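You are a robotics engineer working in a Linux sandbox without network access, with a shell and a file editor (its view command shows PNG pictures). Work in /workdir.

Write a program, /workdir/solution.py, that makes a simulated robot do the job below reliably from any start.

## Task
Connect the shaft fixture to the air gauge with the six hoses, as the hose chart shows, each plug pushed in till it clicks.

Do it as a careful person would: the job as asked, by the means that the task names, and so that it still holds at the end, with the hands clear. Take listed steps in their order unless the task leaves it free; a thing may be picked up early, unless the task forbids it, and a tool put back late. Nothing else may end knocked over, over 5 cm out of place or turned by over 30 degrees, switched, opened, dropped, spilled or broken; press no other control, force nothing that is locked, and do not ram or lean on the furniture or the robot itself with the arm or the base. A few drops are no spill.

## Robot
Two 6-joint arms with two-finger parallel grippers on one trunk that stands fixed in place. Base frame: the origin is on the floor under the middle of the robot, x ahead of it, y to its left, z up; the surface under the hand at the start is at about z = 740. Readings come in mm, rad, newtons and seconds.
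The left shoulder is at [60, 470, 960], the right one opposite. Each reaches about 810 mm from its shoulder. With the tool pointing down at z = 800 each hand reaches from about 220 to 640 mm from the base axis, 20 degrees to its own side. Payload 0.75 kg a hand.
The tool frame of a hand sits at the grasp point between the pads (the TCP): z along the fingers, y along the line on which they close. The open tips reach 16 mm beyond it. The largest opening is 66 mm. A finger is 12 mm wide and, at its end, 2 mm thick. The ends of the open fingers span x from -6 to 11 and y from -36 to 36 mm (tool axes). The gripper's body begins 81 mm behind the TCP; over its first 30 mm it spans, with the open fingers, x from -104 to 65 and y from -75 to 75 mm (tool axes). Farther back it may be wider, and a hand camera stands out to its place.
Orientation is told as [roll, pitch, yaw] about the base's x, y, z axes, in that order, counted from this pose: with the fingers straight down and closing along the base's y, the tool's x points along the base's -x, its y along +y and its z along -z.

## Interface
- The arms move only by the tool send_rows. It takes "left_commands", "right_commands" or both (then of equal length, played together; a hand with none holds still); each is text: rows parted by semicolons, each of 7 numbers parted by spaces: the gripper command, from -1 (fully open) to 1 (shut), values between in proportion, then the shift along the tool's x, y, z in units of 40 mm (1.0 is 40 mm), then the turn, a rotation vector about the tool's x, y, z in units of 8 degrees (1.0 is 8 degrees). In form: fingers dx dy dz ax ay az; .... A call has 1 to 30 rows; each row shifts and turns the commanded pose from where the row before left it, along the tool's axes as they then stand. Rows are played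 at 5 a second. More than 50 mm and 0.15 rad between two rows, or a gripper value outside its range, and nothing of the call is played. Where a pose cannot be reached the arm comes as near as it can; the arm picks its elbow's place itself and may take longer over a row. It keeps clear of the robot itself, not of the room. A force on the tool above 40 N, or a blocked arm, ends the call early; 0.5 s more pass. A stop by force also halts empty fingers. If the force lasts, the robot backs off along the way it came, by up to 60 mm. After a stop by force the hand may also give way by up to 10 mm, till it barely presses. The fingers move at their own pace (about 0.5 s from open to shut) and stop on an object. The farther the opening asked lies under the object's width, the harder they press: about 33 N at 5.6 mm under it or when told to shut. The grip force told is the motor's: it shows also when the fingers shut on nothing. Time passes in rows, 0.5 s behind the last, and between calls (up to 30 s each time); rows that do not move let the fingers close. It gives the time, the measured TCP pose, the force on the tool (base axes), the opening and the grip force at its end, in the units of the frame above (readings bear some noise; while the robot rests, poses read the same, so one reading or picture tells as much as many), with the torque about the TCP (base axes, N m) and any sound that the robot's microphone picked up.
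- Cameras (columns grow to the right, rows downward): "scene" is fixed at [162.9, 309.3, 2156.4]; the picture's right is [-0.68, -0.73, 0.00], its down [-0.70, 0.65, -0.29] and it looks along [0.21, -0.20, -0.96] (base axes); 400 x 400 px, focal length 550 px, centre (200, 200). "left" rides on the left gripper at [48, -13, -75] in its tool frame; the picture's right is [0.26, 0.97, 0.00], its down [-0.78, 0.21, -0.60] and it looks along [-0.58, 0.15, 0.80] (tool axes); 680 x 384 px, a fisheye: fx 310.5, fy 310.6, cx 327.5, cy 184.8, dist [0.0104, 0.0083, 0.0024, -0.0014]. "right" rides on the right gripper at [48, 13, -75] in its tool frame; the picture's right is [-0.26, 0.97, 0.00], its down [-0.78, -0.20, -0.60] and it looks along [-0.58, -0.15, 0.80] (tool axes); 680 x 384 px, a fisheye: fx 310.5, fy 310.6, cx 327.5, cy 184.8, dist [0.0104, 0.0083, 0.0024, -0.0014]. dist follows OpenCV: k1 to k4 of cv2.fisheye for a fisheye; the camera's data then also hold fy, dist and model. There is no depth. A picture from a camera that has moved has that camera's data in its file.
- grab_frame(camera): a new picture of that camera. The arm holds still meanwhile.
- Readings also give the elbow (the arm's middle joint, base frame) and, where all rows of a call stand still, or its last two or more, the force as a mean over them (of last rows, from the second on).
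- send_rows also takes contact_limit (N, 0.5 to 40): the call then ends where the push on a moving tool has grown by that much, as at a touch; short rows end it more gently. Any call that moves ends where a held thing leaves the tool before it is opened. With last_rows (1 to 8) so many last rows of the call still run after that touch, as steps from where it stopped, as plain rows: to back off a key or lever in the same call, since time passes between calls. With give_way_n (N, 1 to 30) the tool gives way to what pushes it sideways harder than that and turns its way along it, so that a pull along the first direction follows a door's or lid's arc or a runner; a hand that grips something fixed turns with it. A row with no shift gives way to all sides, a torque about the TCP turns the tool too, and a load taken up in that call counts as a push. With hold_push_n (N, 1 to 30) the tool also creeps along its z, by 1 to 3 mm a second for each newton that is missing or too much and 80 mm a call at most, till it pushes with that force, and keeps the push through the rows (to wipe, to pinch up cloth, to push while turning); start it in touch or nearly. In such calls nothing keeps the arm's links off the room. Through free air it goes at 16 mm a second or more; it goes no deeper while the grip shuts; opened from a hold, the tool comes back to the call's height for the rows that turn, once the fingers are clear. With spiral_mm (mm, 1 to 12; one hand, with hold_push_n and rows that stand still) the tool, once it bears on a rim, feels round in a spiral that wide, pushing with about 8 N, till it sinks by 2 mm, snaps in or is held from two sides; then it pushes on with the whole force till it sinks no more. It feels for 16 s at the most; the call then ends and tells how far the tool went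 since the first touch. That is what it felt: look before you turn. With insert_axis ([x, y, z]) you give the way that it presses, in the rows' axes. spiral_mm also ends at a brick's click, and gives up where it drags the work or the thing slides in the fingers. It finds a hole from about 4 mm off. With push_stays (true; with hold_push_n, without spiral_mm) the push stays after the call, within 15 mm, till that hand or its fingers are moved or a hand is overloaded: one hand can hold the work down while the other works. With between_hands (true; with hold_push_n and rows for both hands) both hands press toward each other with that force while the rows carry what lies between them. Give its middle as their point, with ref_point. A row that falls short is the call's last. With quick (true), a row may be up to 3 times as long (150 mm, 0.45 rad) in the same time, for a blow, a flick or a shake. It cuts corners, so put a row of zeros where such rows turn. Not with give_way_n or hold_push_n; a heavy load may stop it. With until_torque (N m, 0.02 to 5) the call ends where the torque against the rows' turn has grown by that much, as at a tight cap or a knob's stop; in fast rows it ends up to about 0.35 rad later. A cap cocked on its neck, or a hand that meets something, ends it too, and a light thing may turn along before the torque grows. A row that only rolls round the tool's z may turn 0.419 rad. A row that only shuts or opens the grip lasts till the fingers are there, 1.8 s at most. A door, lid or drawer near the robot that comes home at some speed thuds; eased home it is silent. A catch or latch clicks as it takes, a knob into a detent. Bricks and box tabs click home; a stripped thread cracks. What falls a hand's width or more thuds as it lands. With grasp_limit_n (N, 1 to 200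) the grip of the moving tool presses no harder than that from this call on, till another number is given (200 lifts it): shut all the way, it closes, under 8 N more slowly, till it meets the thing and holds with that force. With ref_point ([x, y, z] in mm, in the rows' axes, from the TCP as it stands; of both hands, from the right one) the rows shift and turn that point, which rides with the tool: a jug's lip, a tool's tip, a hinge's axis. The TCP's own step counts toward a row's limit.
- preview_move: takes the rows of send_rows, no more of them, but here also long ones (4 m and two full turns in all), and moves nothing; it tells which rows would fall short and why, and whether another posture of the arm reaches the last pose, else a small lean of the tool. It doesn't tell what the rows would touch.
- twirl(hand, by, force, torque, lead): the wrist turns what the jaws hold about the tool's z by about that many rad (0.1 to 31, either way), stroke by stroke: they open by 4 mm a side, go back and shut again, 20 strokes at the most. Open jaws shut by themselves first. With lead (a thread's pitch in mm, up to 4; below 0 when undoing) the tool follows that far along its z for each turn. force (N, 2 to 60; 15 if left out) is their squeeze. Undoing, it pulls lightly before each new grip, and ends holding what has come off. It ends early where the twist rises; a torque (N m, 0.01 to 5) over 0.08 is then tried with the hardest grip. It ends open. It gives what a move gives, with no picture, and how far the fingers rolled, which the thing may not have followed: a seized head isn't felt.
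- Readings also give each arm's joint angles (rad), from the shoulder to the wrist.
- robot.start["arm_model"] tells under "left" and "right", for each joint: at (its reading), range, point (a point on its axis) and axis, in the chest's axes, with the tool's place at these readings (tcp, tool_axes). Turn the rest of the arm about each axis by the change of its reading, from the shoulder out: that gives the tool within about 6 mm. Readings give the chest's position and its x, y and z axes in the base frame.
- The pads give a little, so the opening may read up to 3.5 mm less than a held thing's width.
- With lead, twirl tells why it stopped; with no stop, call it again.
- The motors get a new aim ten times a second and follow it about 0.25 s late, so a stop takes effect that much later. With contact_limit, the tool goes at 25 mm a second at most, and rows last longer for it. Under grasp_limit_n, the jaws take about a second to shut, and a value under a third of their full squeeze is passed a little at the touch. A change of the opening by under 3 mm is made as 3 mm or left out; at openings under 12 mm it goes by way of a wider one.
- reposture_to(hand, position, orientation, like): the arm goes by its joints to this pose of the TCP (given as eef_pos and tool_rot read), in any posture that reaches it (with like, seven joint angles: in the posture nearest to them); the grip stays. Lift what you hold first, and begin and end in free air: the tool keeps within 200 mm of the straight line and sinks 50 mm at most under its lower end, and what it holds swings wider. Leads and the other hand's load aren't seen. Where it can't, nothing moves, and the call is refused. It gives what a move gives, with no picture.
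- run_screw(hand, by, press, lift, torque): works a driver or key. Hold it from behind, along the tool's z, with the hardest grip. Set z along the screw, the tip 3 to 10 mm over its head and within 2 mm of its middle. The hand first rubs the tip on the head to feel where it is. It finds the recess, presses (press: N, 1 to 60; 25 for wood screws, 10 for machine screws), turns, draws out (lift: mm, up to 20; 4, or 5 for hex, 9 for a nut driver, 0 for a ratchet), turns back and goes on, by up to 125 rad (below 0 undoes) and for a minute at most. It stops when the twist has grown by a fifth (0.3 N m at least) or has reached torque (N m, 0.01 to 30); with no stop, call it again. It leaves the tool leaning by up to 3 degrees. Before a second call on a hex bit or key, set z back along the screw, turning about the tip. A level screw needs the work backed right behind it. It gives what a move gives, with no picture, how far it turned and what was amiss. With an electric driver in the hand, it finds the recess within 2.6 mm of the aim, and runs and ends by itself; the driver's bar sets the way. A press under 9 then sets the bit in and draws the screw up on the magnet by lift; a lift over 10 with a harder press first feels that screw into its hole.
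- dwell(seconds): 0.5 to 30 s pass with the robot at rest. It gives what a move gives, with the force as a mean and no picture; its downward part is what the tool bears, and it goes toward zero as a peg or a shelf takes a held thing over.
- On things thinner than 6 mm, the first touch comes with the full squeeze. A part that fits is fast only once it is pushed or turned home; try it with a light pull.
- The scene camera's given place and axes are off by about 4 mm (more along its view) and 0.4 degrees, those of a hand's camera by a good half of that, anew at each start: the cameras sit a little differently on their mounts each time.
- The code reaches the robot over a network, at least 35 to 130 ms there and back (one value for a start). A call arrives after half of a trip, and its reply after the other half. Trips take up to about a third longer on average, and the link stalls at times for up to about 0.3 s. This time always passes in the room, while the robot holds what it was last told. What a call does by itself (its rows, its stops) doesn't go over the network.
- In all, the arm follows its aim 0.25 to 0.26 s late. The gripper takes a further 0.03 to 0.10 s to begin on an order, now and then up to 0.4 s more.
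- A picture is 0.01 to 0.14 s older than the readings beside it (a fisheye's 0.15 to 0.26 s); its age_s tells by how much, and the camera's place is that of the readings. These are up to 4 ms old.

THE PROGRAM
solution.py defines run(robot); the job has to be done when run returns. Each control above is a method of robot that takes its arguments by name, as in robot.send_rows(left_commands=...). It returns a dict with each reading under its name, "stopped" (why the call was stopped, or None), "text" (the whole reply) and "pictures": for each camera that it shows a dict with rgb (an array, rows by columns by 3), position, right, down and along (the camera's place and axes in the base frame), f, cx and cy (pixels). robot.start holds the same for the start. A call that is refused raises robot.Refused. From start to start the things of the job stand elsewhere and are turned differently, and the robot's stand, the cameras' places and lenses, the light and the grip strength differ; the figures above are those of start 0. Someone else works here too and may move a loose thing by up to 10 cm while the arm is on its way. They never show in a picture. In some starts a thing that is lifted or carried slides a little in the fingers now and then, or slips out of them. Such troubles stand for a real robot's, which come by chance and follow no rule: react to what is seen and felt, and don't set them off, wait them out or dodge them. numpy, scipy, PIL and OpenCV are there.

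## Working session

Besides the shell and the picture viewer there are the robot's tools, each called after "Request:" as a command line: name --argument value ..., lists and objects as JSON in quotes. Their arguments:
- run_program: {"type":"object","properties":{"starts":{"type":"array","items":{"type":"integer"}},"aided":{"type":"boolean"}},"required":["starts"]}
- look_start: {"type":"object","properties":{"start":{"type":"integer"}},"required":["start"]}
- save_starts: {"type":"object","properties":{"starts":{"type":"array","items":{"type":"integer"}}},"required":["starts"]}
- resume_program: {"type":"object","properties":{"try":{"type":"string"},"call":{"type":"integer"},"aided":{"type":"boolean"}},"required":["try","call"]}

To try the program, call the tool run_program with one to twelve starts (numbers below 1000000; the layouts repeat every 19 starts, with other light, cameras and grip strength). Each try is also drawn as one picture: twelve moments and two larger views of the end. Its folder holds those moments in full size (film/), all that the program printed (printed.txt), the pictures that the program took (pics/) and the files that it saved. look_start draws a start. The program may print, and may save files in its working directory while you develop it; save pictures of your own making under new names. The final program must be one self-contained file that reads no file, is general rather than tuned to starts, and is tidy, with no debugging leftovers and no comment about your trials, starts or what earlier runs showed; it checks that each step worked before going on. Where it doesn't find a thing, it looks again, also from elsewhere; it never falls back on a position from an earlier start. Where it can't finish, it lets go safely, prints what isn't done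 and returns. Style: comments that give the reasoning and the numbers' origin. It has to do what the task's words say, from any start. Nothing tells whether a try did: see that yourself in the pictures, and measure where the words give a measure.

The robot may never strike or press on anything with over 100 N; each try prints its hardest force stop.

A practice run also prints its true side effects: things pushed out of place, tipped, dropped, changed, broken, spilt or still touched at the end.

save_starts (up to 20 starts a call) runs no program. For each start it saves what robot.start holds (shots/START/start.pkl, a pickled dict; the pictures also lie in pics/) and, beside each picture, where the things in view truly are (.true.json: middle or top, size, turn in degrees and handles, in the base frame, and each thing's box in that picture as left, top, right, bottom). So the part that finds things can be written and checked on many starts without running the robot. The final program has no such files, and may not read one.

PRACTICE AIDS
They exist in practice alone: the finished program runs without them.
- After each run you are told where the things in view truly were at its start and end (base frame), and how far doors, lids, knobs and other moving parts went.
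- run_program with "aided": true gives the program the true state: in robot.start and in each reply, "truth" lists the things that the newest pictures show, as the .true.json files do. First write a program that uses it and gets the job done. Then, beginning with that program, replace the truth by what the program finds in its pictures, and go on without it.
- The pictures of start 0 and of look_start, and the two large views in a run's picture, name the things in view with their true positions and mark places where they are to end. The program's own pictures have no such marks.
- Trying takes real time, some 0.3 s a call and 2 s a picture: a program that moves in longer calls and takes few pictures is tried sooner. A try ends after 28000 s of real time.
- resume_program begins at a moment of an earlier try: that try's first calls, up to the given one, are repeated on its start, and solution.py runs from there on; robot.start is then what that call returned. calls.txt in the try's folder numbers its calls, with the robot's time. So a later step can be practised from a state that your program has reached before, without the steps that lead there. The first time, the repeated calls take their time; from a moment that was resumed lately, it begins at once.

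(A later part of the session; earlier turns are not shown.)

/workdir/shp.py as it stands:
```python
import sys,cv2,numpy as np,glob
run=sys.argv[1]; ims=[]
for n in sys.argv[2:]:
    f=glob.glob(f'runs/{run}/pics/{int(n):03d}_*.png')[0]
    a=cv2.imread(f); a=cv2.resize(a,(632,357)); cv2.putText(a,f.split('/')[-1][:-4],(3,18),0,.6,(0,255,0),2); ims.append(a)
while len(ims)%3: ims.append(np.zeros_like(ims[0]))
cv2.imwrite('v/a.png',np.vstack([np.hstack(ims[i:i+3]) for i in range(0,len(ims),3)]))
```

```bash
cd /workdir && cat src/30_arm.py
```

```text
# ==================================================================================================
# Moving an arm
# ==================================================================================================

def axes_of(rpy):
    return Rotation.from_euler("xyz", rpy).as_matrix() @ TOOL_DOWN


def poses_between(start, end, step):
    """Poses along a straight line, at most `step` mm and 0.11 rad apart; without the start."""
    (p, R), twist = start, rotvec(start[1].T @ end[1])
    count = int(np.ceil(max(1, np.linalg.norm(end[0] - p) / step, np.linalg.norm(twist) / 0.11)))
    return [(p + (end[0] - p) * share, R @ turn(twist * share)) for share in np.arange(1, count + 1) / count]


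def wrist_is_bent(q, leeway=0.0):
    return q[4] > 0.27 - leeway and abs(q[3]) < 1.9 + leeway


class Setback(Exception):
    """A step did not work; the job goes on with another attempt."""


TROUBLES = (Setback, ValueError, cv2.error)     # the last two: a picture left a fit with nothing to go on


class Arm:
    """One arm, moved in true coordinates.

    Each joint follows its aim like a spring with friction: it sags under the arm's weight and
    trails by a band of friction. Aims are set ahead by both, which are learnt on the way; to
    push, they are set further by the joint's share of the force over its stiffness.
    """
    # N m/rad, from how far each joint trailed while the tool pushed on a socket.
    STIFFNESS = np.array([70.0, 265.0, 227.0, 57.0, 180.0, 20.0])
    # In bands of friction, row by row; it dies down, so that each joint ends in its band's middle.
    SHAKE = np.zeros((11, 6))
    SHAKE[:, 0] = 1.3, 1.3, 1.3, -1.2, -1.2, -1.2, 1.1, 1.1, -1.0, -1.0, 0
    SHAKE[:, 1] = SHAKE[:, 2] = 1.25, 1.25, -1.25, -1.25, 1.15, 1.15, -1.1, -1.1, 0.95, 0.95, 0

    def __init__(self, rig, hand):
        self.rig, self.hand = rig, hand
        self.side = 1 if hand == "left" else -1
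        self.chain = rig.survey.chains[hand]
        self.aim = p, R = self.read_pose()
        self.opening = 66.0
        self.blocks = []        # those on which this arm is calibrated
        camera = Camera(rig.robot.start["pictures"][hand])
        self.mount = R.T @ (camera.p - p), R.T @ camera.R
        self.sag = np.array([0.0, -20.0, -6.0, -2.0, 0.0, 0.0]) / 1000
        self.band = np.array([7.0, 13.0, 9.0, 1.5, 1.5, 2.5]) / 1000

    def reading(self, name):
        return self.rig.readings[f"{self.hand}_{name}"]

    def read_pose(self):
        return np.array(self.reading("eef_pos"), float), axes_of(self.reading("tool_rot"))

    @property
    def q(self):
        return np.array(self.reading("joint angles"))[JOINTS]

    def pose(self):
        """The tool's true position and axes."""
        p, R = self.read_pose()
        read_p, read_R, _, _ = self.chain.forward(self.q)
        true_p, true_R, _, _ = self.chain.forward(self.q + self.rig.survey.offsets(self.hand))
        change = true_R @ read_R.T
        return true_p + change @ (p - read_p), change @ R

    def solve(self, p, R):
        """Joint readings at which the tool truly has this pose; None if out of reach."""
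        q = self.chain.inverse(p, R)
        return None if q is None else q - self.rig.survey.offsets(self.hand)

    def solve_bent(self, p, R):
        """As solve, but leaning the tool back as far as it takes to keep the wrist bent: a
        straight wrist would have to spin round."""
        axis = unit(np.cross(UP, p - self.chain.shoulder))
        for _ in range(30):
            q = self.solve(p, R)
            if q is None or wrist_is_bent(q, 0.02):
                break
            R = turn(0.02 * axis) @ R
        return q

    def reaches(self, p, R, slack=12.0):
        """In reach, with the wrist clear of its straight, singular position and of its limits."""
        if self.chain.stretch(p, R) < slack:
            return False
        q = self.solve(p, R)
        low, high = self.chain.limits.T
        return wrist_is_bent(q) and bool(np.all((low + 0.15 < q) & (q < high - 0.15)))

    def turns_back(self, p, R):
        """Whether the wrist gets from this pose to pointing ahead without passing its limit.
        Pointing ahead, its two rolls add up to the waist's angle."""
        q = self.solve(p, R)
        return abs(q[3] + q[5] - q[0]) < 2.8

    def play(self, aims, rest):
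        """Send the joints through these aims, then hold still for `rest` rows."""
        rows = []
        for q in aims:
            for p, R in poses_between(self.aim, self.chain.forward(q)[:2], 47):
                was_p, was_R = self.aim
                rows.append(np.r_[(p - was_p) @ was_R / 40, np.degrees(rotvec(was_R.T @ R)) / 8])
                self.aim = p, R
        self.send(rows + [np.zeros(6)] * rest)

    def send(self, rows):
        for first in range(0, len(rows), 30):
            text = ";".join(" ".join(f"{x:.5f}" for x in (1 - self.opening / 33, *row))
                            for row in rows[first:first + 30])
            try:
                stopped = self.rig.note(self.rig.robot.send_rows(**{f"{self.hand}_commands": text}))["stopped"]
            except self.rig.robot.Refused as refusal:
                stopped = f"refused, {refusal}"
            if stopped:
                # The aim is now where the arm was before it sagged, which isn't told.
                self.set_aim(self.q)
                raise Setback(stopped)

    def move(self, *poses, step=35, rest=1, free=True):
        """Go in straight lines through true poses; `free` says that nothing is touched at the end.
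        At speed, momentum takes the joints some way into their band of friction."""
        last = self.pose()
        q, way, aims = self.solve(*last), np.zeros(6), []
        for pose in poses:
            for p, R in poses_between(last, pose, step):
                ahead = self.solve_bent(p, R)
                if ahead is None or q is None:
                    raise Setback("out of reach")
                way = np.clip(way + (ahead - q) / 0.001, -1, 1)
                aims.append(ahead + self.sag + 0.65 * self.band * way)
                q = ahead
            last = pose
        self.play(aims, rest)
        if self.q[4] < 0 or abs(self.q[3] - q[3]) > 1.5:
            raise Setback("the wrist has flipped over")
        if free:
            self._learn(q, 0 * way)

    def creep(self, pose, rows=3, free=True):
        """A short, slow step. A few of them in one direction end within about 1 mm."""
        q, goal = self.solve(*self.pose()), self.solve(*pose)
        if q is None or goal is None:
            raise Setback("out of reach")
        way = np.clip((goal - q) / 0.0007, -1, 1)
        self.play(np.linspace(q, goal, rows + 1)[1:] + self.sag + self.band * way, 1)
        if free:
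            self._learn(goal, way)

    def _learn(self, goal, way):
        """Take over only part of a miss: the joints' aims carry some 1.5 mrad of noise."""
        miss = np.clip(goal - self.solve(*self.pose()), -0.008, 0.008)
        self.sag += [0.4, 0.4, 0.4, 0.1, 0.1, 0.1] * miss
        self.band[:3] = np.clip(self.band + 0.12 * way * miss, 0.003, 0.022)[:3]

    def press(self, pose, at, force, shake=True):
        """Hold a pose while the point `at` pushes on what it touches. Shaking the big joints
        across their bands of friction lets the tool find its place, so that a plug can't wedge."""
        q = self.solve(*pose)
        if q is None:
            raise Setback("out of reach")
        _, _, points, axes = self.chain.forward(q + self.rig.survey.offsets(self.hand))
        aim = q + self.sag + np.cross(axes, at - points) @ force / 1000 / self.STIFFNESS
        self.play(aim + self.band * self.SHAKE if shake else [aim], 1)

    def back_off(self, distance):
        """Straight back along the fingers, in whatever posture the arm is."""
        self.send([np.r_[0, 0, -distance / 5 / 40, 0, 0, 0]] * 5 + [np.zeros(6)])
        self.aim = self.aim[0] - distance * self.aim[1][:, 2], self.aim[1]

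    def set_aim(self, q):
        """Go by the joints; unlike rows, which only shift the aim, this sets it outright."""
        p, R = self.chain.forward(q + self.sag)[:2]
        try:
            self.rig.note(self.rig.robot.reposture_to(
                hand=self.hand, position=p.tolist(), like=np.insert(q, 2, 0.0).tolist(),
                orientation=Rotation.from_matrix(R @ TOOL_DOWN).as_euler("xyz").tolist()))
            self.aim = self.read_pose() if self.rig.readings["stopped"] else (p, R)
        except self.rig.robot.Refused:
            log("note", "REFUSED")
            self.aim = self.read_pose()

    def grip(self, opening, rest=3):
        self.opening = opening
        self.play([], rest)

    def look(self):
        data = self.rig.robot.grab_frame(camera=self.hand)["pictures"][self.hand]
        return self.rig.survey.place(HandView(data, self.hand, self.q, self.reading("width"), self.mount))

    def facing(self, target, distance, R, through=(-8.0, 0.0, -10.0)):
        """The pose in which the camera sees `target` at this distance, past a point of the tool
        frame: by default the middle of the gap between the fingers."""
        eye = self.mount[0]
        return target - R @ (eye + distance * unit(through - eye)), R


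class Rig:
    """The robot, with its latest readings."""

    def __init__(self, robot):
        self.robot, self.readings = robot, robot.start
        chest = np.round(robot.start["chest position"])
        self.survey = Survey({hand: Chain(robot.start["arm_model"][hand], chest) for hand in HANDS})
        self.arms = {hand: Arm(self, hand) for hand in HANDS}
        self.clicks = self.pops = 0

    def note(self, reply):
        """A plug snaps as its catch takes it, and pops as it is pulled out again."""
        self.readings, heard = reply, str(reply.get("heard"))
        self.clicks += "snap" in heard or "click" in heard
        self.pops += "pop" in heard
        return reply
```

```bash
cd /workdir && cp solution.py old/solution_030.py && cp -r src old/src_030 && cat > solution.py <<'E'
import numpy as np
def run(robot):
    def say(r):
        print({k:r[k] for k in ('right_eef_pos','right_tool_rot','right_force','right_width','right_gripper_force')})
    say(robot.start)
    robot.grab_frame(camera='right')
    r=robot.send_rows(right_commands=';'.join(['1 0 0 0 0 0 0']*5)); say(r)
    robot.grab_frame(camera='right')
E
cat dev.py
```

```text
import glob, pickle, json, sys, time, os
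for _f in sorted(glob.glob('/workdir/src/*.py')): exec(compile(open(_f).read(),_f,'exec'))
exec(open('/workdir/devtools.py').read())
```

Request:
resume_program --try "030_start67" --call 654

```text
start 67: the program ran to its end; ended at 1159 s after 3 calls; force stops 2, the hardest at 44 N; side effects: ag red hose b is still touched; picture: runs/031_start67/film.png
truly, at the start (base frame, mm): red air hose middle [299.0, 34.0, 746.0]; red hose plug middle [417.0, 103.0, 747.0], turned 18.0 degrees; red hose plug middle [426.0, 46.0, 747.0], turned 23.0 degrees; blue air hose middle [276.0, -209.0, 746.0]; blue hose plug middle [375.0, -120.0, 747.0], turned 29.0 degrees; blue hose plug middle [405.0, -176.0, 747.0], turned 26.0 degrees; yellow air hose middle [362.0, 208.0, 743.0]; yellow hose plug middle [484.0, 258.0, 747.0], turned -169.0 degrees; yellow hose plug middle [494.0, 203.0, 747.0], turned -170.0 degrees; green air hose middle [387.0, -482.0, 743.0]; green hose plug middle [485.0, -393.0, 747.0], turned -141.0 degrees; green hose plug middle [513.0, -441.0, 747.0], turned -156.0 degrees; black air hose middle [332.0, 44.0, 745.0]; black hose plug middle [451.0, -12.0, 747.0], turned 139.0 degrees; black hose plug middle [418.0, -56.0, 747.0], turned 69.0 degrees; white air hose middle [335.0, -213.0, 744.0]
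truly, at the end (base frame, mm): red air hose middle [473.0, -42.0, 790.0]; red hose plug middle [522.0, 112.0, 785.0], turned -87.0 degrees; red hose plug middle [517.0, -176.0, 783.0], turned 79.0 degrees; blue air hose middle [477.0, -28.0, 765.0]; blue hose plug middle [524.0, 79.0, 785.0], turned 92.0 degrees; blue hose plug middle [524.0, -143.0, 784.0], turned -148.0 degrees; yellow air hose middle [362.0, 208.0, 743.0]; yellow hose plug middle [484.0, 258.0, 747.0], turned -169.0 degrees; yellow hose plug middle [494.0, 203.0, 747.0], turned -170.0 degrees; green air hose middle [387.0, -482.0, 743.0]; green hose plug middle [485.0, -393.0, 747.0], turned -141.0 degrees; green hose plug middle [513.0, -441.0, 747.0], turned -156.0 degrees; black air hose middle [448.0, -174.0, 769.0]; black hose plug middle [524.0, -24.0, 785.0], turned 93.0 degrees; black hose plug middle [522.0, -313.0, 785.0], turned -92.0 degrees; white air hose middle [471.0, -126.0, 760.0]
{'right_eef_pos': [490.5, -186.1, 796.2], 'right_tool_rot': [-0.052, -0.4, 0.052], 'right_force': [-21.6, -10.3, 13.1], 'right_width': 21.1, 'right_gripper_force': 0.1}
{'right_eef_pos': [490.4, -181.7, 799.2], 'right_tool_rot': [-0.042, -0.4, 0.054], 'right_force': [-21.2, -7.0, 14.7], 'right_width': 0.0, 'right_gripper_force': 24.6}
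```

```bash
cd /workdir && cp old/solution_030.py solution.py && ls runs/031_start67/pics | tail -8; python - <<'E'
import cv2,glob,numpy as np
fs=sorted(glob.glob('/workdir/runs/031_start67/pics/*right.png'),key=lambda f:int(f.split('/')[-1].split('_')[0]))[-2:]
cv2.imwrite('/workdir/v/a.png',np.hstack([cv2.resize(cv2.imread(f),None,fx=1.4,fy=1.4) for f in fs]))
E
```

```text
715_right.json
715_right.png
717_right.json
717_right.png
```

View /workdir/v/a.png

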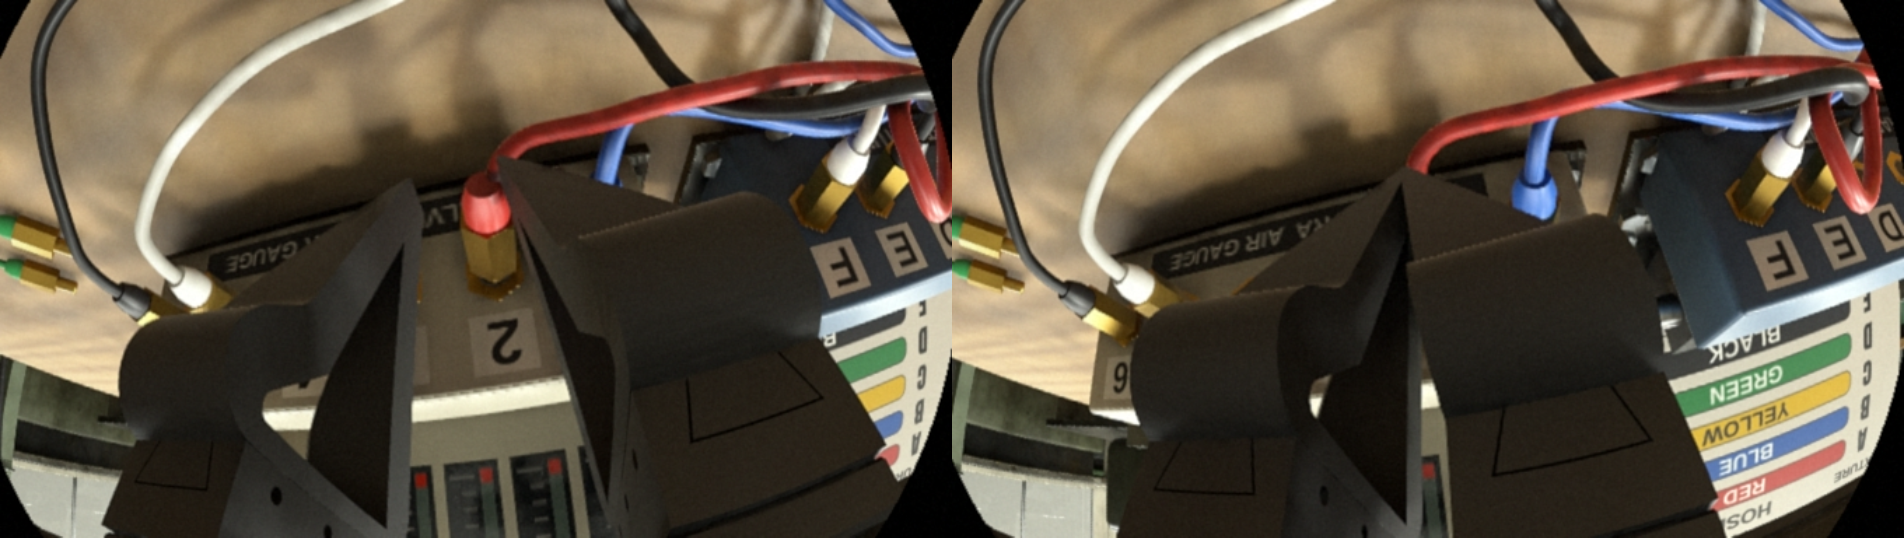

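```bash
cd /workdir && grep -n "PLUG\b\|PLUG_\|def gripper_points" src/15_shapes.py | head -20; sed -n '/^PLUG_/,/^def plug_axes/p' src/15_shapes.py | head -40; sed -n '/^def gripper_points/,/^$/p' src/15_shapes.py; cat devtools.py | head -90
```

```text
53:PLUG_TIP, PLUG_SHOULDER, PLUG_RADIUS = 25.0, 11.0, 7.0
54:PLUG = (lathe(16, (PLUG_TIP, 4.0), (PLUG_SHOULDER, 4.0)),
55:        lathe(6, (PLUG_SHOULDER, 8.08), (-13.0, 8.08)),
76:def gripper_points(opening):
134:    pieces = np.concatenate([part.outline(eye) for part in PLUG])
136:    hidden = np.any([part.hides(eye, middles) for part in PLUG], axis=0)
PLUG_TIP, PLUG_SHOULDER, PLUG_RADIUS = 25.0, 11.0, 7.0
PLUG = (lathe(16, (PLUG_TIP, 4.0), (PLUG_SHOULDER, 4.0)),
        lathe(6, (PLUG_SHOULDER, 8.08), (-13.0, 8.08)),
        lathe(16, (-13.0, 6.5), (-17.0, 6.2), (-25.0, 4.0)))


FINGERTIP = np.array([3.0, 0.0, 16.0])      # middle of the fingers' end edge, in the tool frame


def finger(side, opening):
    """A finger's wedge and its knuckle in the tool frame, as triangulated in the pictures."""
    wedge = [(-1.9, 0.2, 16), (7.8, 0.2, 16), (-1.9, 2.1, 16), (7.8, 2.1, 16),
             (-33.6, 8.9, -75), (26.7, 2, -75), (-10, 40, -75), (26.7, 40.6, -75)]
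    knuckle = [(x, y, z) for y in (3, 28) for x, z in ((20, -44), (27, -47), (29, -56), (22, -75), (10, -75))]
    return [Solid((np.array(part) + [0, opening / 2, 0]) * [1, side, 1]) for part in (wedge, knuckle)]


@functools.lru_cache(maxsize=None)
def fingers(opening):
    return finger(1, opening) + finger(-1, opening)


@functools.lru_cache(maxsize=None)
def gripper_points(opening):
    """Points along the edges of the fingers and of the gripper's body, in the tool frame."""
    body = Solid([(x, y, z) for x in (-104, 70) for y in (-75, 75) for z in (-81, -160)])
    edges = np.concatenate([part.edges for part in [body, *fingers(opening)]])
    return np.linspace(edges[:, 0], edges[:, 1], 12).reshape(-1, 3)


def edge_strength(view, pieces, reach):
    """How much the colour changes across each piece of edge, at offsets of up to `reach` pixels.

    Gives the pieces' unit normals in the picture, their lengths, and the strengths (0 to 1) at
    steps of a quarter pixel. Logarithms make a change count alike in light and shade.
    """
    ends = view.project(pieces)
    along = ends[:, 1] - ends[:, 0]
    normals = unit(along[:, ::-1] * [1, -1])
    offsets = np.arange(-4 * reach - 3, 4 * reach + 4) / 4
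def gripper_points(opening):
    """Points along the edges of the fingers and of the gripper's body, in the tool frame."""
    body = Solid([(x, y, z) for x in (-104, 70) for y in (-75, 75) for z in (-81, -160)])
    edges = np.concatenate([part.edges for part in [body, *fingers(opening)]])
    return np.linspace(edges[:, 0], edges[:, 1], 12).reshape(-1, 3)

import glob, pickle, json, sys, time, os, traceback
np.set_printoptions(precision=2,suppress=True,linewidth=200)
REC=None
def log(*a):
    if REC: REC.log(*a)
    else: print(*a)
def _strip(r):
    r=dict(r)
    if r.get('pictures'): r['pictures']={c:{k:v for k,v in d.items() if k!='rgb'} for c,d in r['pictures'].items()}
    return r
def _png(rgb): return cv2.imencode('.png',np.asarray(rgb)[...,:3],[cv2.IMWRITE_PNG_COMPRESSION,1])[1]
def rundir(run): return glob.glob(f'/workdir/runs/{run}*')[0]
class Rec:
    """Wraps the robot, records every call; can first replay an earlier try's replies."""
    def __init__(s,robot,replay=None,upto=10**9,out='out.txt'):
        global REC; REC=s
        s.r=robot; s.calls=[]; s.f=open(out,'w',buffering=1); s.views=[]; s.old=[]; s.files={}
        s.Refused=robot.Refused if robot else RuntimeError
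        if replay:
            D=record(replay); s.old=D['calls'][:upto]; s.start=D['start']; s.files=D['files']
        else: s.start=robot.start
    def __getattr__(s,n):
        def f(**k):
            i=len(s.calls)
            if i<len(s.old):
                n0,k0,r=s.old[i]
                if n0!=n: raise SystemExit(f'replay differs at {i+1}: {n0} {n}')
                if k0!=k and not getattr(s,'warned',0) is True: s.warned=True; s.log('REPLAY ARGS DIFFER')
                s.calls.append((n0,k0,r)); r=_strip(r)
                if n=='grab_frame': r['pictures'][k['camera']]['rgb']=cv2.imread(s.files[i])[...,::-1].copy()
                return r
            if s.r is None: raise SystemExit('end of replay')
            r=getattr(s.r,n)(**k); s.calls.append((n,k,_strip(r))); return r
        return f
    def log(s,*a): s.f.write(' '.join(map(str,(f'[{len(s.calls)}]',*a)))+'\n')
    def save(s,rig=None):
        pickle.dump({'start':s.start,'calls':s.calls,'files':{i:f for i,f in s.files.items() if i<len(s.old)},'views':[(i,{k:x for k,x in v.__dict__.items() if k not in('rgb','log_rgb')}) for i,v in s.views],'x':rig and rig.survey.x},open('rec.pkl','wb'))
def record(run):
    d=rundir(run); D=pickle.load(open(d+'/rec.pkl','rb'))
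    new=[i for i,c in enumerate(D['calls']) if c[0]=='grab_frame' and i not in D['files']]
    F=sorted(glob.glob(d+'/pics/*.png'),key=lambda f:int(os.path.basename(f).split('_')[0])); F=F[len(F)-len(new):]
    D['files'].update(zip(new,F)); return D
_look=Arm.look
def look(arm,*a):
    v=_look(arm,*a)
    if REC:
        if REC.views:
            i,old=REC.views[-1]; light=HandView.__new__(HandView); light.__dict__=old.__getstate__(); REC.views[-1]=(i,light)
        REC.views.append((len(REC.calls)-1,v))
    return v
Arm.look=look
def load(run):
    D=record(run); V={}
    S=Survey({h:Chain(D['start']['arm_model'][h],np.round(D['start']['chest position'])) for h in HANDS}); S.x=D['x']; S.known={'fixture','gauge'}
    for i,d in D['views']:
        v=HandView.__new__(HandView); v.__dict__=dict(d); v.rgb=cv2.imread(D['files'][i])[...,::-1].copy(); v.call=i+1; V[i+1]=v
    return S,V,D
def status(arm):
    p,R=arm.pose(); r=arm.rig.readings
    return f"{arm.hand[0]} t={r['clock']} p={p.round(1)} rpy={np.degrees(Rotation.from_matrix(R@TOOL_DOWN).as_euler('xyz')).round(1)} F={arm.reading('force')} w={arm.reading('width')} {r['stopped'] or ''} {r.get('heard') or ''}"
def draw(view,sets,box=None,s=4,gamma=0.7):
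    """sets: list of (pieces in world, colour)."""
    a=(255*(view.rgb/255.)**gamma).astype(np.uint8)[...,::-1]
    if box is None:
        c=view.project(sets[0][0].reshape(-1,3)); c=(c.max(0)+c.min(0))/2; box=(int(c[0]-55),int(c[1]-70),110,140)
    M=np.array([[s,0,-box[0]*s],[0,s,-box[1]*s]],float); a=cv2.warpAffine(a,M,(int(box[2]*s),int(box[3]*s)),flags=cv2.INTER_CUBIC)
    for P,col in sets:
        if col is None: continue
        for u in (view.project(P)-box[:2])*s: cv2.line(a,tuple((u[0]*16).astype(int).tolist()),tuple((u[1]*16).astype(int).tolist()),col,1,cv2.LINE_AA,4)
    return np.ascontiguousarray(a[::-1,::-1])
def trace(tag,arm,**k):
    r=arm.rig.readings; p,R=arm.pose()
    log(tag,arm.hand[0],f"t={r['clock']:.0f}",' '.join(f'{a}={np.round(b,2 if a in("q","strength") else 1) if not isinstance(b,str) else b}' for a,b in k.items()),f"F={arm.reading('force')} w={arm.reading('width')}",r.get('heard') or '')
def checkpoint(job,name=None):
    if REC is None or REC.r is None and name is None: return
    job.origin=None
    robot=job.rig.robot; job.rig.robot=None; rd=job.rig.readings; job.rig.readings=_strip(rd)
    try: pickle.dump(job,open(name or f'ck{len(REC.calls)}.pkl','wb'))
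    finally: job.rig.robot=robot; job.rig.readings=rd
def restore(robot,run,call):
    job=pickle.load(open(f'{rundir(run)}/ck{call}.pkl','rb')); job.rig.robot=robot; return job
HandView.__getstate__=lambda v:{k:x for k,x in v.__dict__.items() if k not in('rgb','log_rgb')}

def _ray_of(self,pixels):
    xy=(np.asarray(pixels,float)-self.centre)/self.focal; r=np.linalg.norm(xy,axis=-1,keepdims=True)+1e-9; angle=np.arctan(r) if self.dist is None else r
    if self.dist is not None:
        for _ in range(6): angle=r/self._stretch(angle)
    return np.concatenate([xy/r*np.sin(angle),np.cos(angle)],axis=-1)
Camera.rays=lambda s,p:_ray_of(s,p)@s.R.T
```

```bash
cd /workdir && grep -h -c "boot" runs/02[6-9]_*/out.txt | tr '\n' ' '; echo; grep -A6 " boot " runs/02[6-9]_*/out.txt | cut -c6-190 | head -60
```

```text
0 0 0 0 0 0 0 0 0 0 0 0 0 0 1 0 0 0 0 1 0 2 0 0 1 1 1 0 0 0 0 0 3 1 2 2 0 
028_start36/out.txt:[523] boot r t=944 tip=[ 9.3  0.4 -1.7] F=[-8.2, -2.5, 2.2] w=9.3 
028_start36/out.txt-[524] push r t=946 F=9 side=0.0 lift=0.3 tip=[ 9.3  0.2 -1.9] F=[-10.4, -0.5, -1.7] w=9.3 
028_start36/out.txt-[525] push r t=949 F=15 side=0.0 lift=0.0 tip=[ 9.4  0.1 -1.7] F=[-14.9, 0.1, -0.8] w=9.3 
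028_start36/out.txt-[526] push r t=952 F=20 side=0.0 lift=-0.4 tip=[ 9.7 -0.1 -2. ] F=[-20.1, 1.7, -0.4] w=9.1 
028_start36/out.txt-[527] push r t=955 F=24 side=0.0 lift=-0.4 tip=[11.  -0.3 -1.5] F=[-22.7, 2.6, -2.7] w=9.1 
028_start36/out.txt-[528] push r t=958 F=27 side=0.0 lift=-0.7 tip=[11.3 -0.5 -1.7] F=[-26.6, 2.3, -5.8] w=9.1 
028_start36/out.txt-[529] push r t=961 F=30 side=0.0 lift=-0.7 tip=[12.8 -0.2 -1.7] F=[-27.1, 2.5, -4.9] w=9.1 snap

028_start41/out.txt:[323] boot r t=574 tip=[ 7.   0.2 -2.6] F=[-8.2, -3.2, 2.7] w=7.4 
028_start41/out.txt-[324] push r t=577 F=9 side=0.0 lift=0.9 tip=[ 7.   0.1 -2.3] F=[-3.6, 0.9, -3.8] w=7.0 
028_start41/out.txt-[325] push r t=580 F=15 side=0.0 lift=0.5 tip=[ 7.2 -1.3 -2.2] F=[-10.4, 0.8, -7.4] w=7.0 
028_start41/out.txt-[326] push r t=583 F=20 side=0.0 lift=0.2 tip=[ 7.7 -1.3 -1.9] F=[-18.3, 0.6, -1.7] w=7.0 
028_start41/out.txt-[327] push r t=586 F=24 side=0.0 lift=-0.1 tip=[ 7.7 -1.2 -2. ] F=[-21.2, 1.1, -2.9] w=7.0 
028_start41/out.txt-[328] push r t=589 F=27 side=0.0 lift=-0.1 tip=[ 7.9 -1.5 -2.2] F=[-22.8, 3.1, -5.5] w=7.0 
028_start41/out.txt-[329] push r t=592 F=30 side=0.0 lift=-0.0 tip=[ 8.  -1.3 -2.2] F=[-27.4, 1.0, -5.6] w=7.0 

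028_start47/out.txt:[137] boot r t=234 tip=[10.6 -0.9 -1.6] F=[-5.9, -0.6, 0.2] w=8.8 
028_start47/out.txt-[138] push r t=238 F=9 side=0.0 lift=0.2 tip=[10.6 -0.8 -1.3] F=[-10.2, -0.7, -2.0] w=8.8 
028_start47/out.txt-[139] push r t=241 F=15 side=0.0 lift=-0.4 tip=[10.7 -0.9 -1.6] F=[-9.8, 2.2, -3.5] w=8.8 
028_start47/out.txt-[140] push r t=244 F=20 side=0.0 lift=-0.6 tip=[11.1 -0.9 -1.6] F=[-20.3, 0.3, -0.4] w=8.8 
028_start47/out.txt-[141] push r t=247 F=24 side=0.0 lift=-0.8 tip=[12.4 -1.  -1.2] F=[-22.3, 2.5, -3.5] w=8.8 snap
028_start47/out.txt-[142] push r t=248 F=0 side=0.0 lift=0.0 tip=[12.  -0.7 -1.3] F=[-1.8, -0.3, -1.9] w=8.8 
028_start47/out.txt-[142] done r t=248 socket=6 F=[-1.8, -0.3, -1.9] w=8.8 

028_start47/out.txt:[554] boot r t=1033 tip=[ 9.7 -0.2 -1. ] F=[-4.0, -0.9, 0.9] w=8.8 
028_start47/out.txt-[555] push r t=1036 F=9 side=0.0 lift=-0.2 tip=[ 9.9 -0.1 -1. ] F=[-8.3, 1.1, 0.0] w=8.8 
028_start47/out.txt-[556] push r t=1039 F=15 side=0.0 lift=-0.7 tip=[10.4 -0.5 -0.8] F=[-14.5, 1.3, -1.2] w=8.8 
028_start47/out.txt-[557] push r t=1042 F=20 side=0.0 lift=-1.3 tip=[10.9 -0.5 -0.7] F=[-17.1, 1.4, -1.9] w=8.8 snap
028_start47/out.txt-[558] push r t=1043 F=0 side=0.0 lift=0.0 tip=[ 9.7 -0.2 -1.2] F=[2.4, 0.8, -1.3] w=8.0 
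028_start47/out.txt-[558] done r t=1043 socket=4 F=[2.4, 0.8, -1.3] w=8.0 
028_start47/out.txt-[563] depth r t=1050 socket=4 depth=12.0 strength=0.71 F=[-6.8, -2.3, -0.4] w=66.1 

028_start52/out.txt:[382] boot l t=693 tip=[10.   0.2 -0.1] F=[-9.6, 8.7, 1.9] w=8.6 
028_start52/out.txt-[383] push l t=696 F=9 side=0.0 lift=-0.9 tip=[ 9.9  0.5 -1.3] F=[-15.3, 5.7, 0.3] w=8.4 
028_start52/out.txt-[384] push l t=699 F=15 side=0.0 lift=-0.7 tip=[10.4  0.7 -1.4] F=[-21.4, 4.4, -1.1] w=8.4 
028_start52/out.txt-[385] push l t=702 F=20 side=-1.9 lift=-0.9 tip=[11.1 -0.1 -1.6] F=[-16.9, -1.8, -0.9] w=8.4 snap
028_start52/out.txt-[386] push l t=703 F=0 side=0.0 lift=0.0 tip=[10.6  1.5 -1.2] F=[-4.2, 3.7, -1.0] w=8.1 
028_start52/out.txt-[386] done l t=703 socket=C F=[-4.2, 3.7, -1.0] w=8.1 
028_start52/out.txt-[391] depth l t=711 socket=C depth=12.9 strength=0.75 F=[-9.5, 9.9, 0.1] w=65.6 

029_start35/out.txt:[585] boot r t=1079 tip=[10.7  1.4  1.6] F=[-6.0, -2.7, 2.6] w=9.6 
029_start35/out.txt-[586] push r t=1082 F=9 side=0.0 lift=-2.2 tip=[10.5  0.5 -0.9] F=[-10.6, -0.5, 1.6] w=9.1 
029_start35/out.txt-[587] push r t=1086 F=15 side=0.0 lift=-1.2 tip=[10.8 -0.1 -0.7] F=[-13.5, 1.3, -0.9] w=9.1 snap
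029_start35/out.txt-[588] push r t=1086 F=0 side=0.0 lift=0.0 tip=[ 9.8 -0.5 -1.2] F=[-3.1, -3.3, 0.5] w=8.6 
029_start35/out.txt-[588] done r t=1086 socket=3 F=[-3.1, -3.3, 0.5] w=8.6 
029_start35/out.txt-[593] depth r t=1094 socket=3 depth=12.2 strength=0.73 F=[-5.7, -3.1, 1.0] w=65.9 
029_start35/out.txt-[593] ===== green

029_start38/out.txt:[514] boot r t=943 tip=[ 9.7 -1.2 -1.2] F=[-4.2, -1.5, 3.8] w=9.4 
029_start38/out.txt-[515] push r t=946 F=9 side=0.0 lift=-0.1 tip=[ 9.7 -1.6 -1.2] F=[-9.2, 0.1, -1.0] w=9.4 
029_start38/out.txt-[516] push r t=949 F=15 side=0.0 lift=-0.6 tip=[ 9.8 -1.8 -0.8] F=[-15.2, 0.4, -0.9] w=9.4 
029_start38/out.txt-[517] push r t=952 F=20 side=0.0 lift=-1.2 tip=[10.7 -2.  -0.6] F=[-15.7, 2.7, -1.8] w=9.4 
029_start38/out.txt-[518] push r t=955 F=24 side=0.0 lift=-1.7 tip=[12.  -1.9 -0.4] F=[-20.7, 2.3, -1.6] w=9.1 
029_start38/out.txt-[519] push r t=958 F=27 side=0.0 lift=-2.1 tip=[12.3 -2.1 -0.4] F=[-21.9, 2.5, -4.2] w=9.1 snap
029_start38/out.txt-[520] push r t=959 F=0 side=0.0 lift=0.0 tip=[11.  -0.3 -1.3] F=[-0.3, 0.4, -2.2] w=8.6 

029_start48/out.txt:[346] boot r t=605 tip=[11.2 -1.9  2.2] F=[-4.6, -3.1, 1.4] w=10.5 
029_start48/out.txt-[347] push r t=608 F=9 side=0.0 lift=-2.7 tip=[11.9 -0.7  0.5] F=[-12.8, -0.8, 1.6] w=10.5 
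029_start48/out.txt-[348] push r t=611 F=15 side=0.0 lift=-2.4 tip=[12.1 -1.   0.2] F=[-16.2, 1.5, 1.8] w=10.5 
029_start48/out.txt-[349] push r t=614 F=20 side=2.8 lift=-2.8 tip=[12.6 -0.4  0.4] F=[-21.9, -4.3, -0.1] w=10.5 
```

```bash
cd /workdir && python shp.py 030_start67 29 31 337 357 402 462 487 527 589
```

```text
(no output)
```

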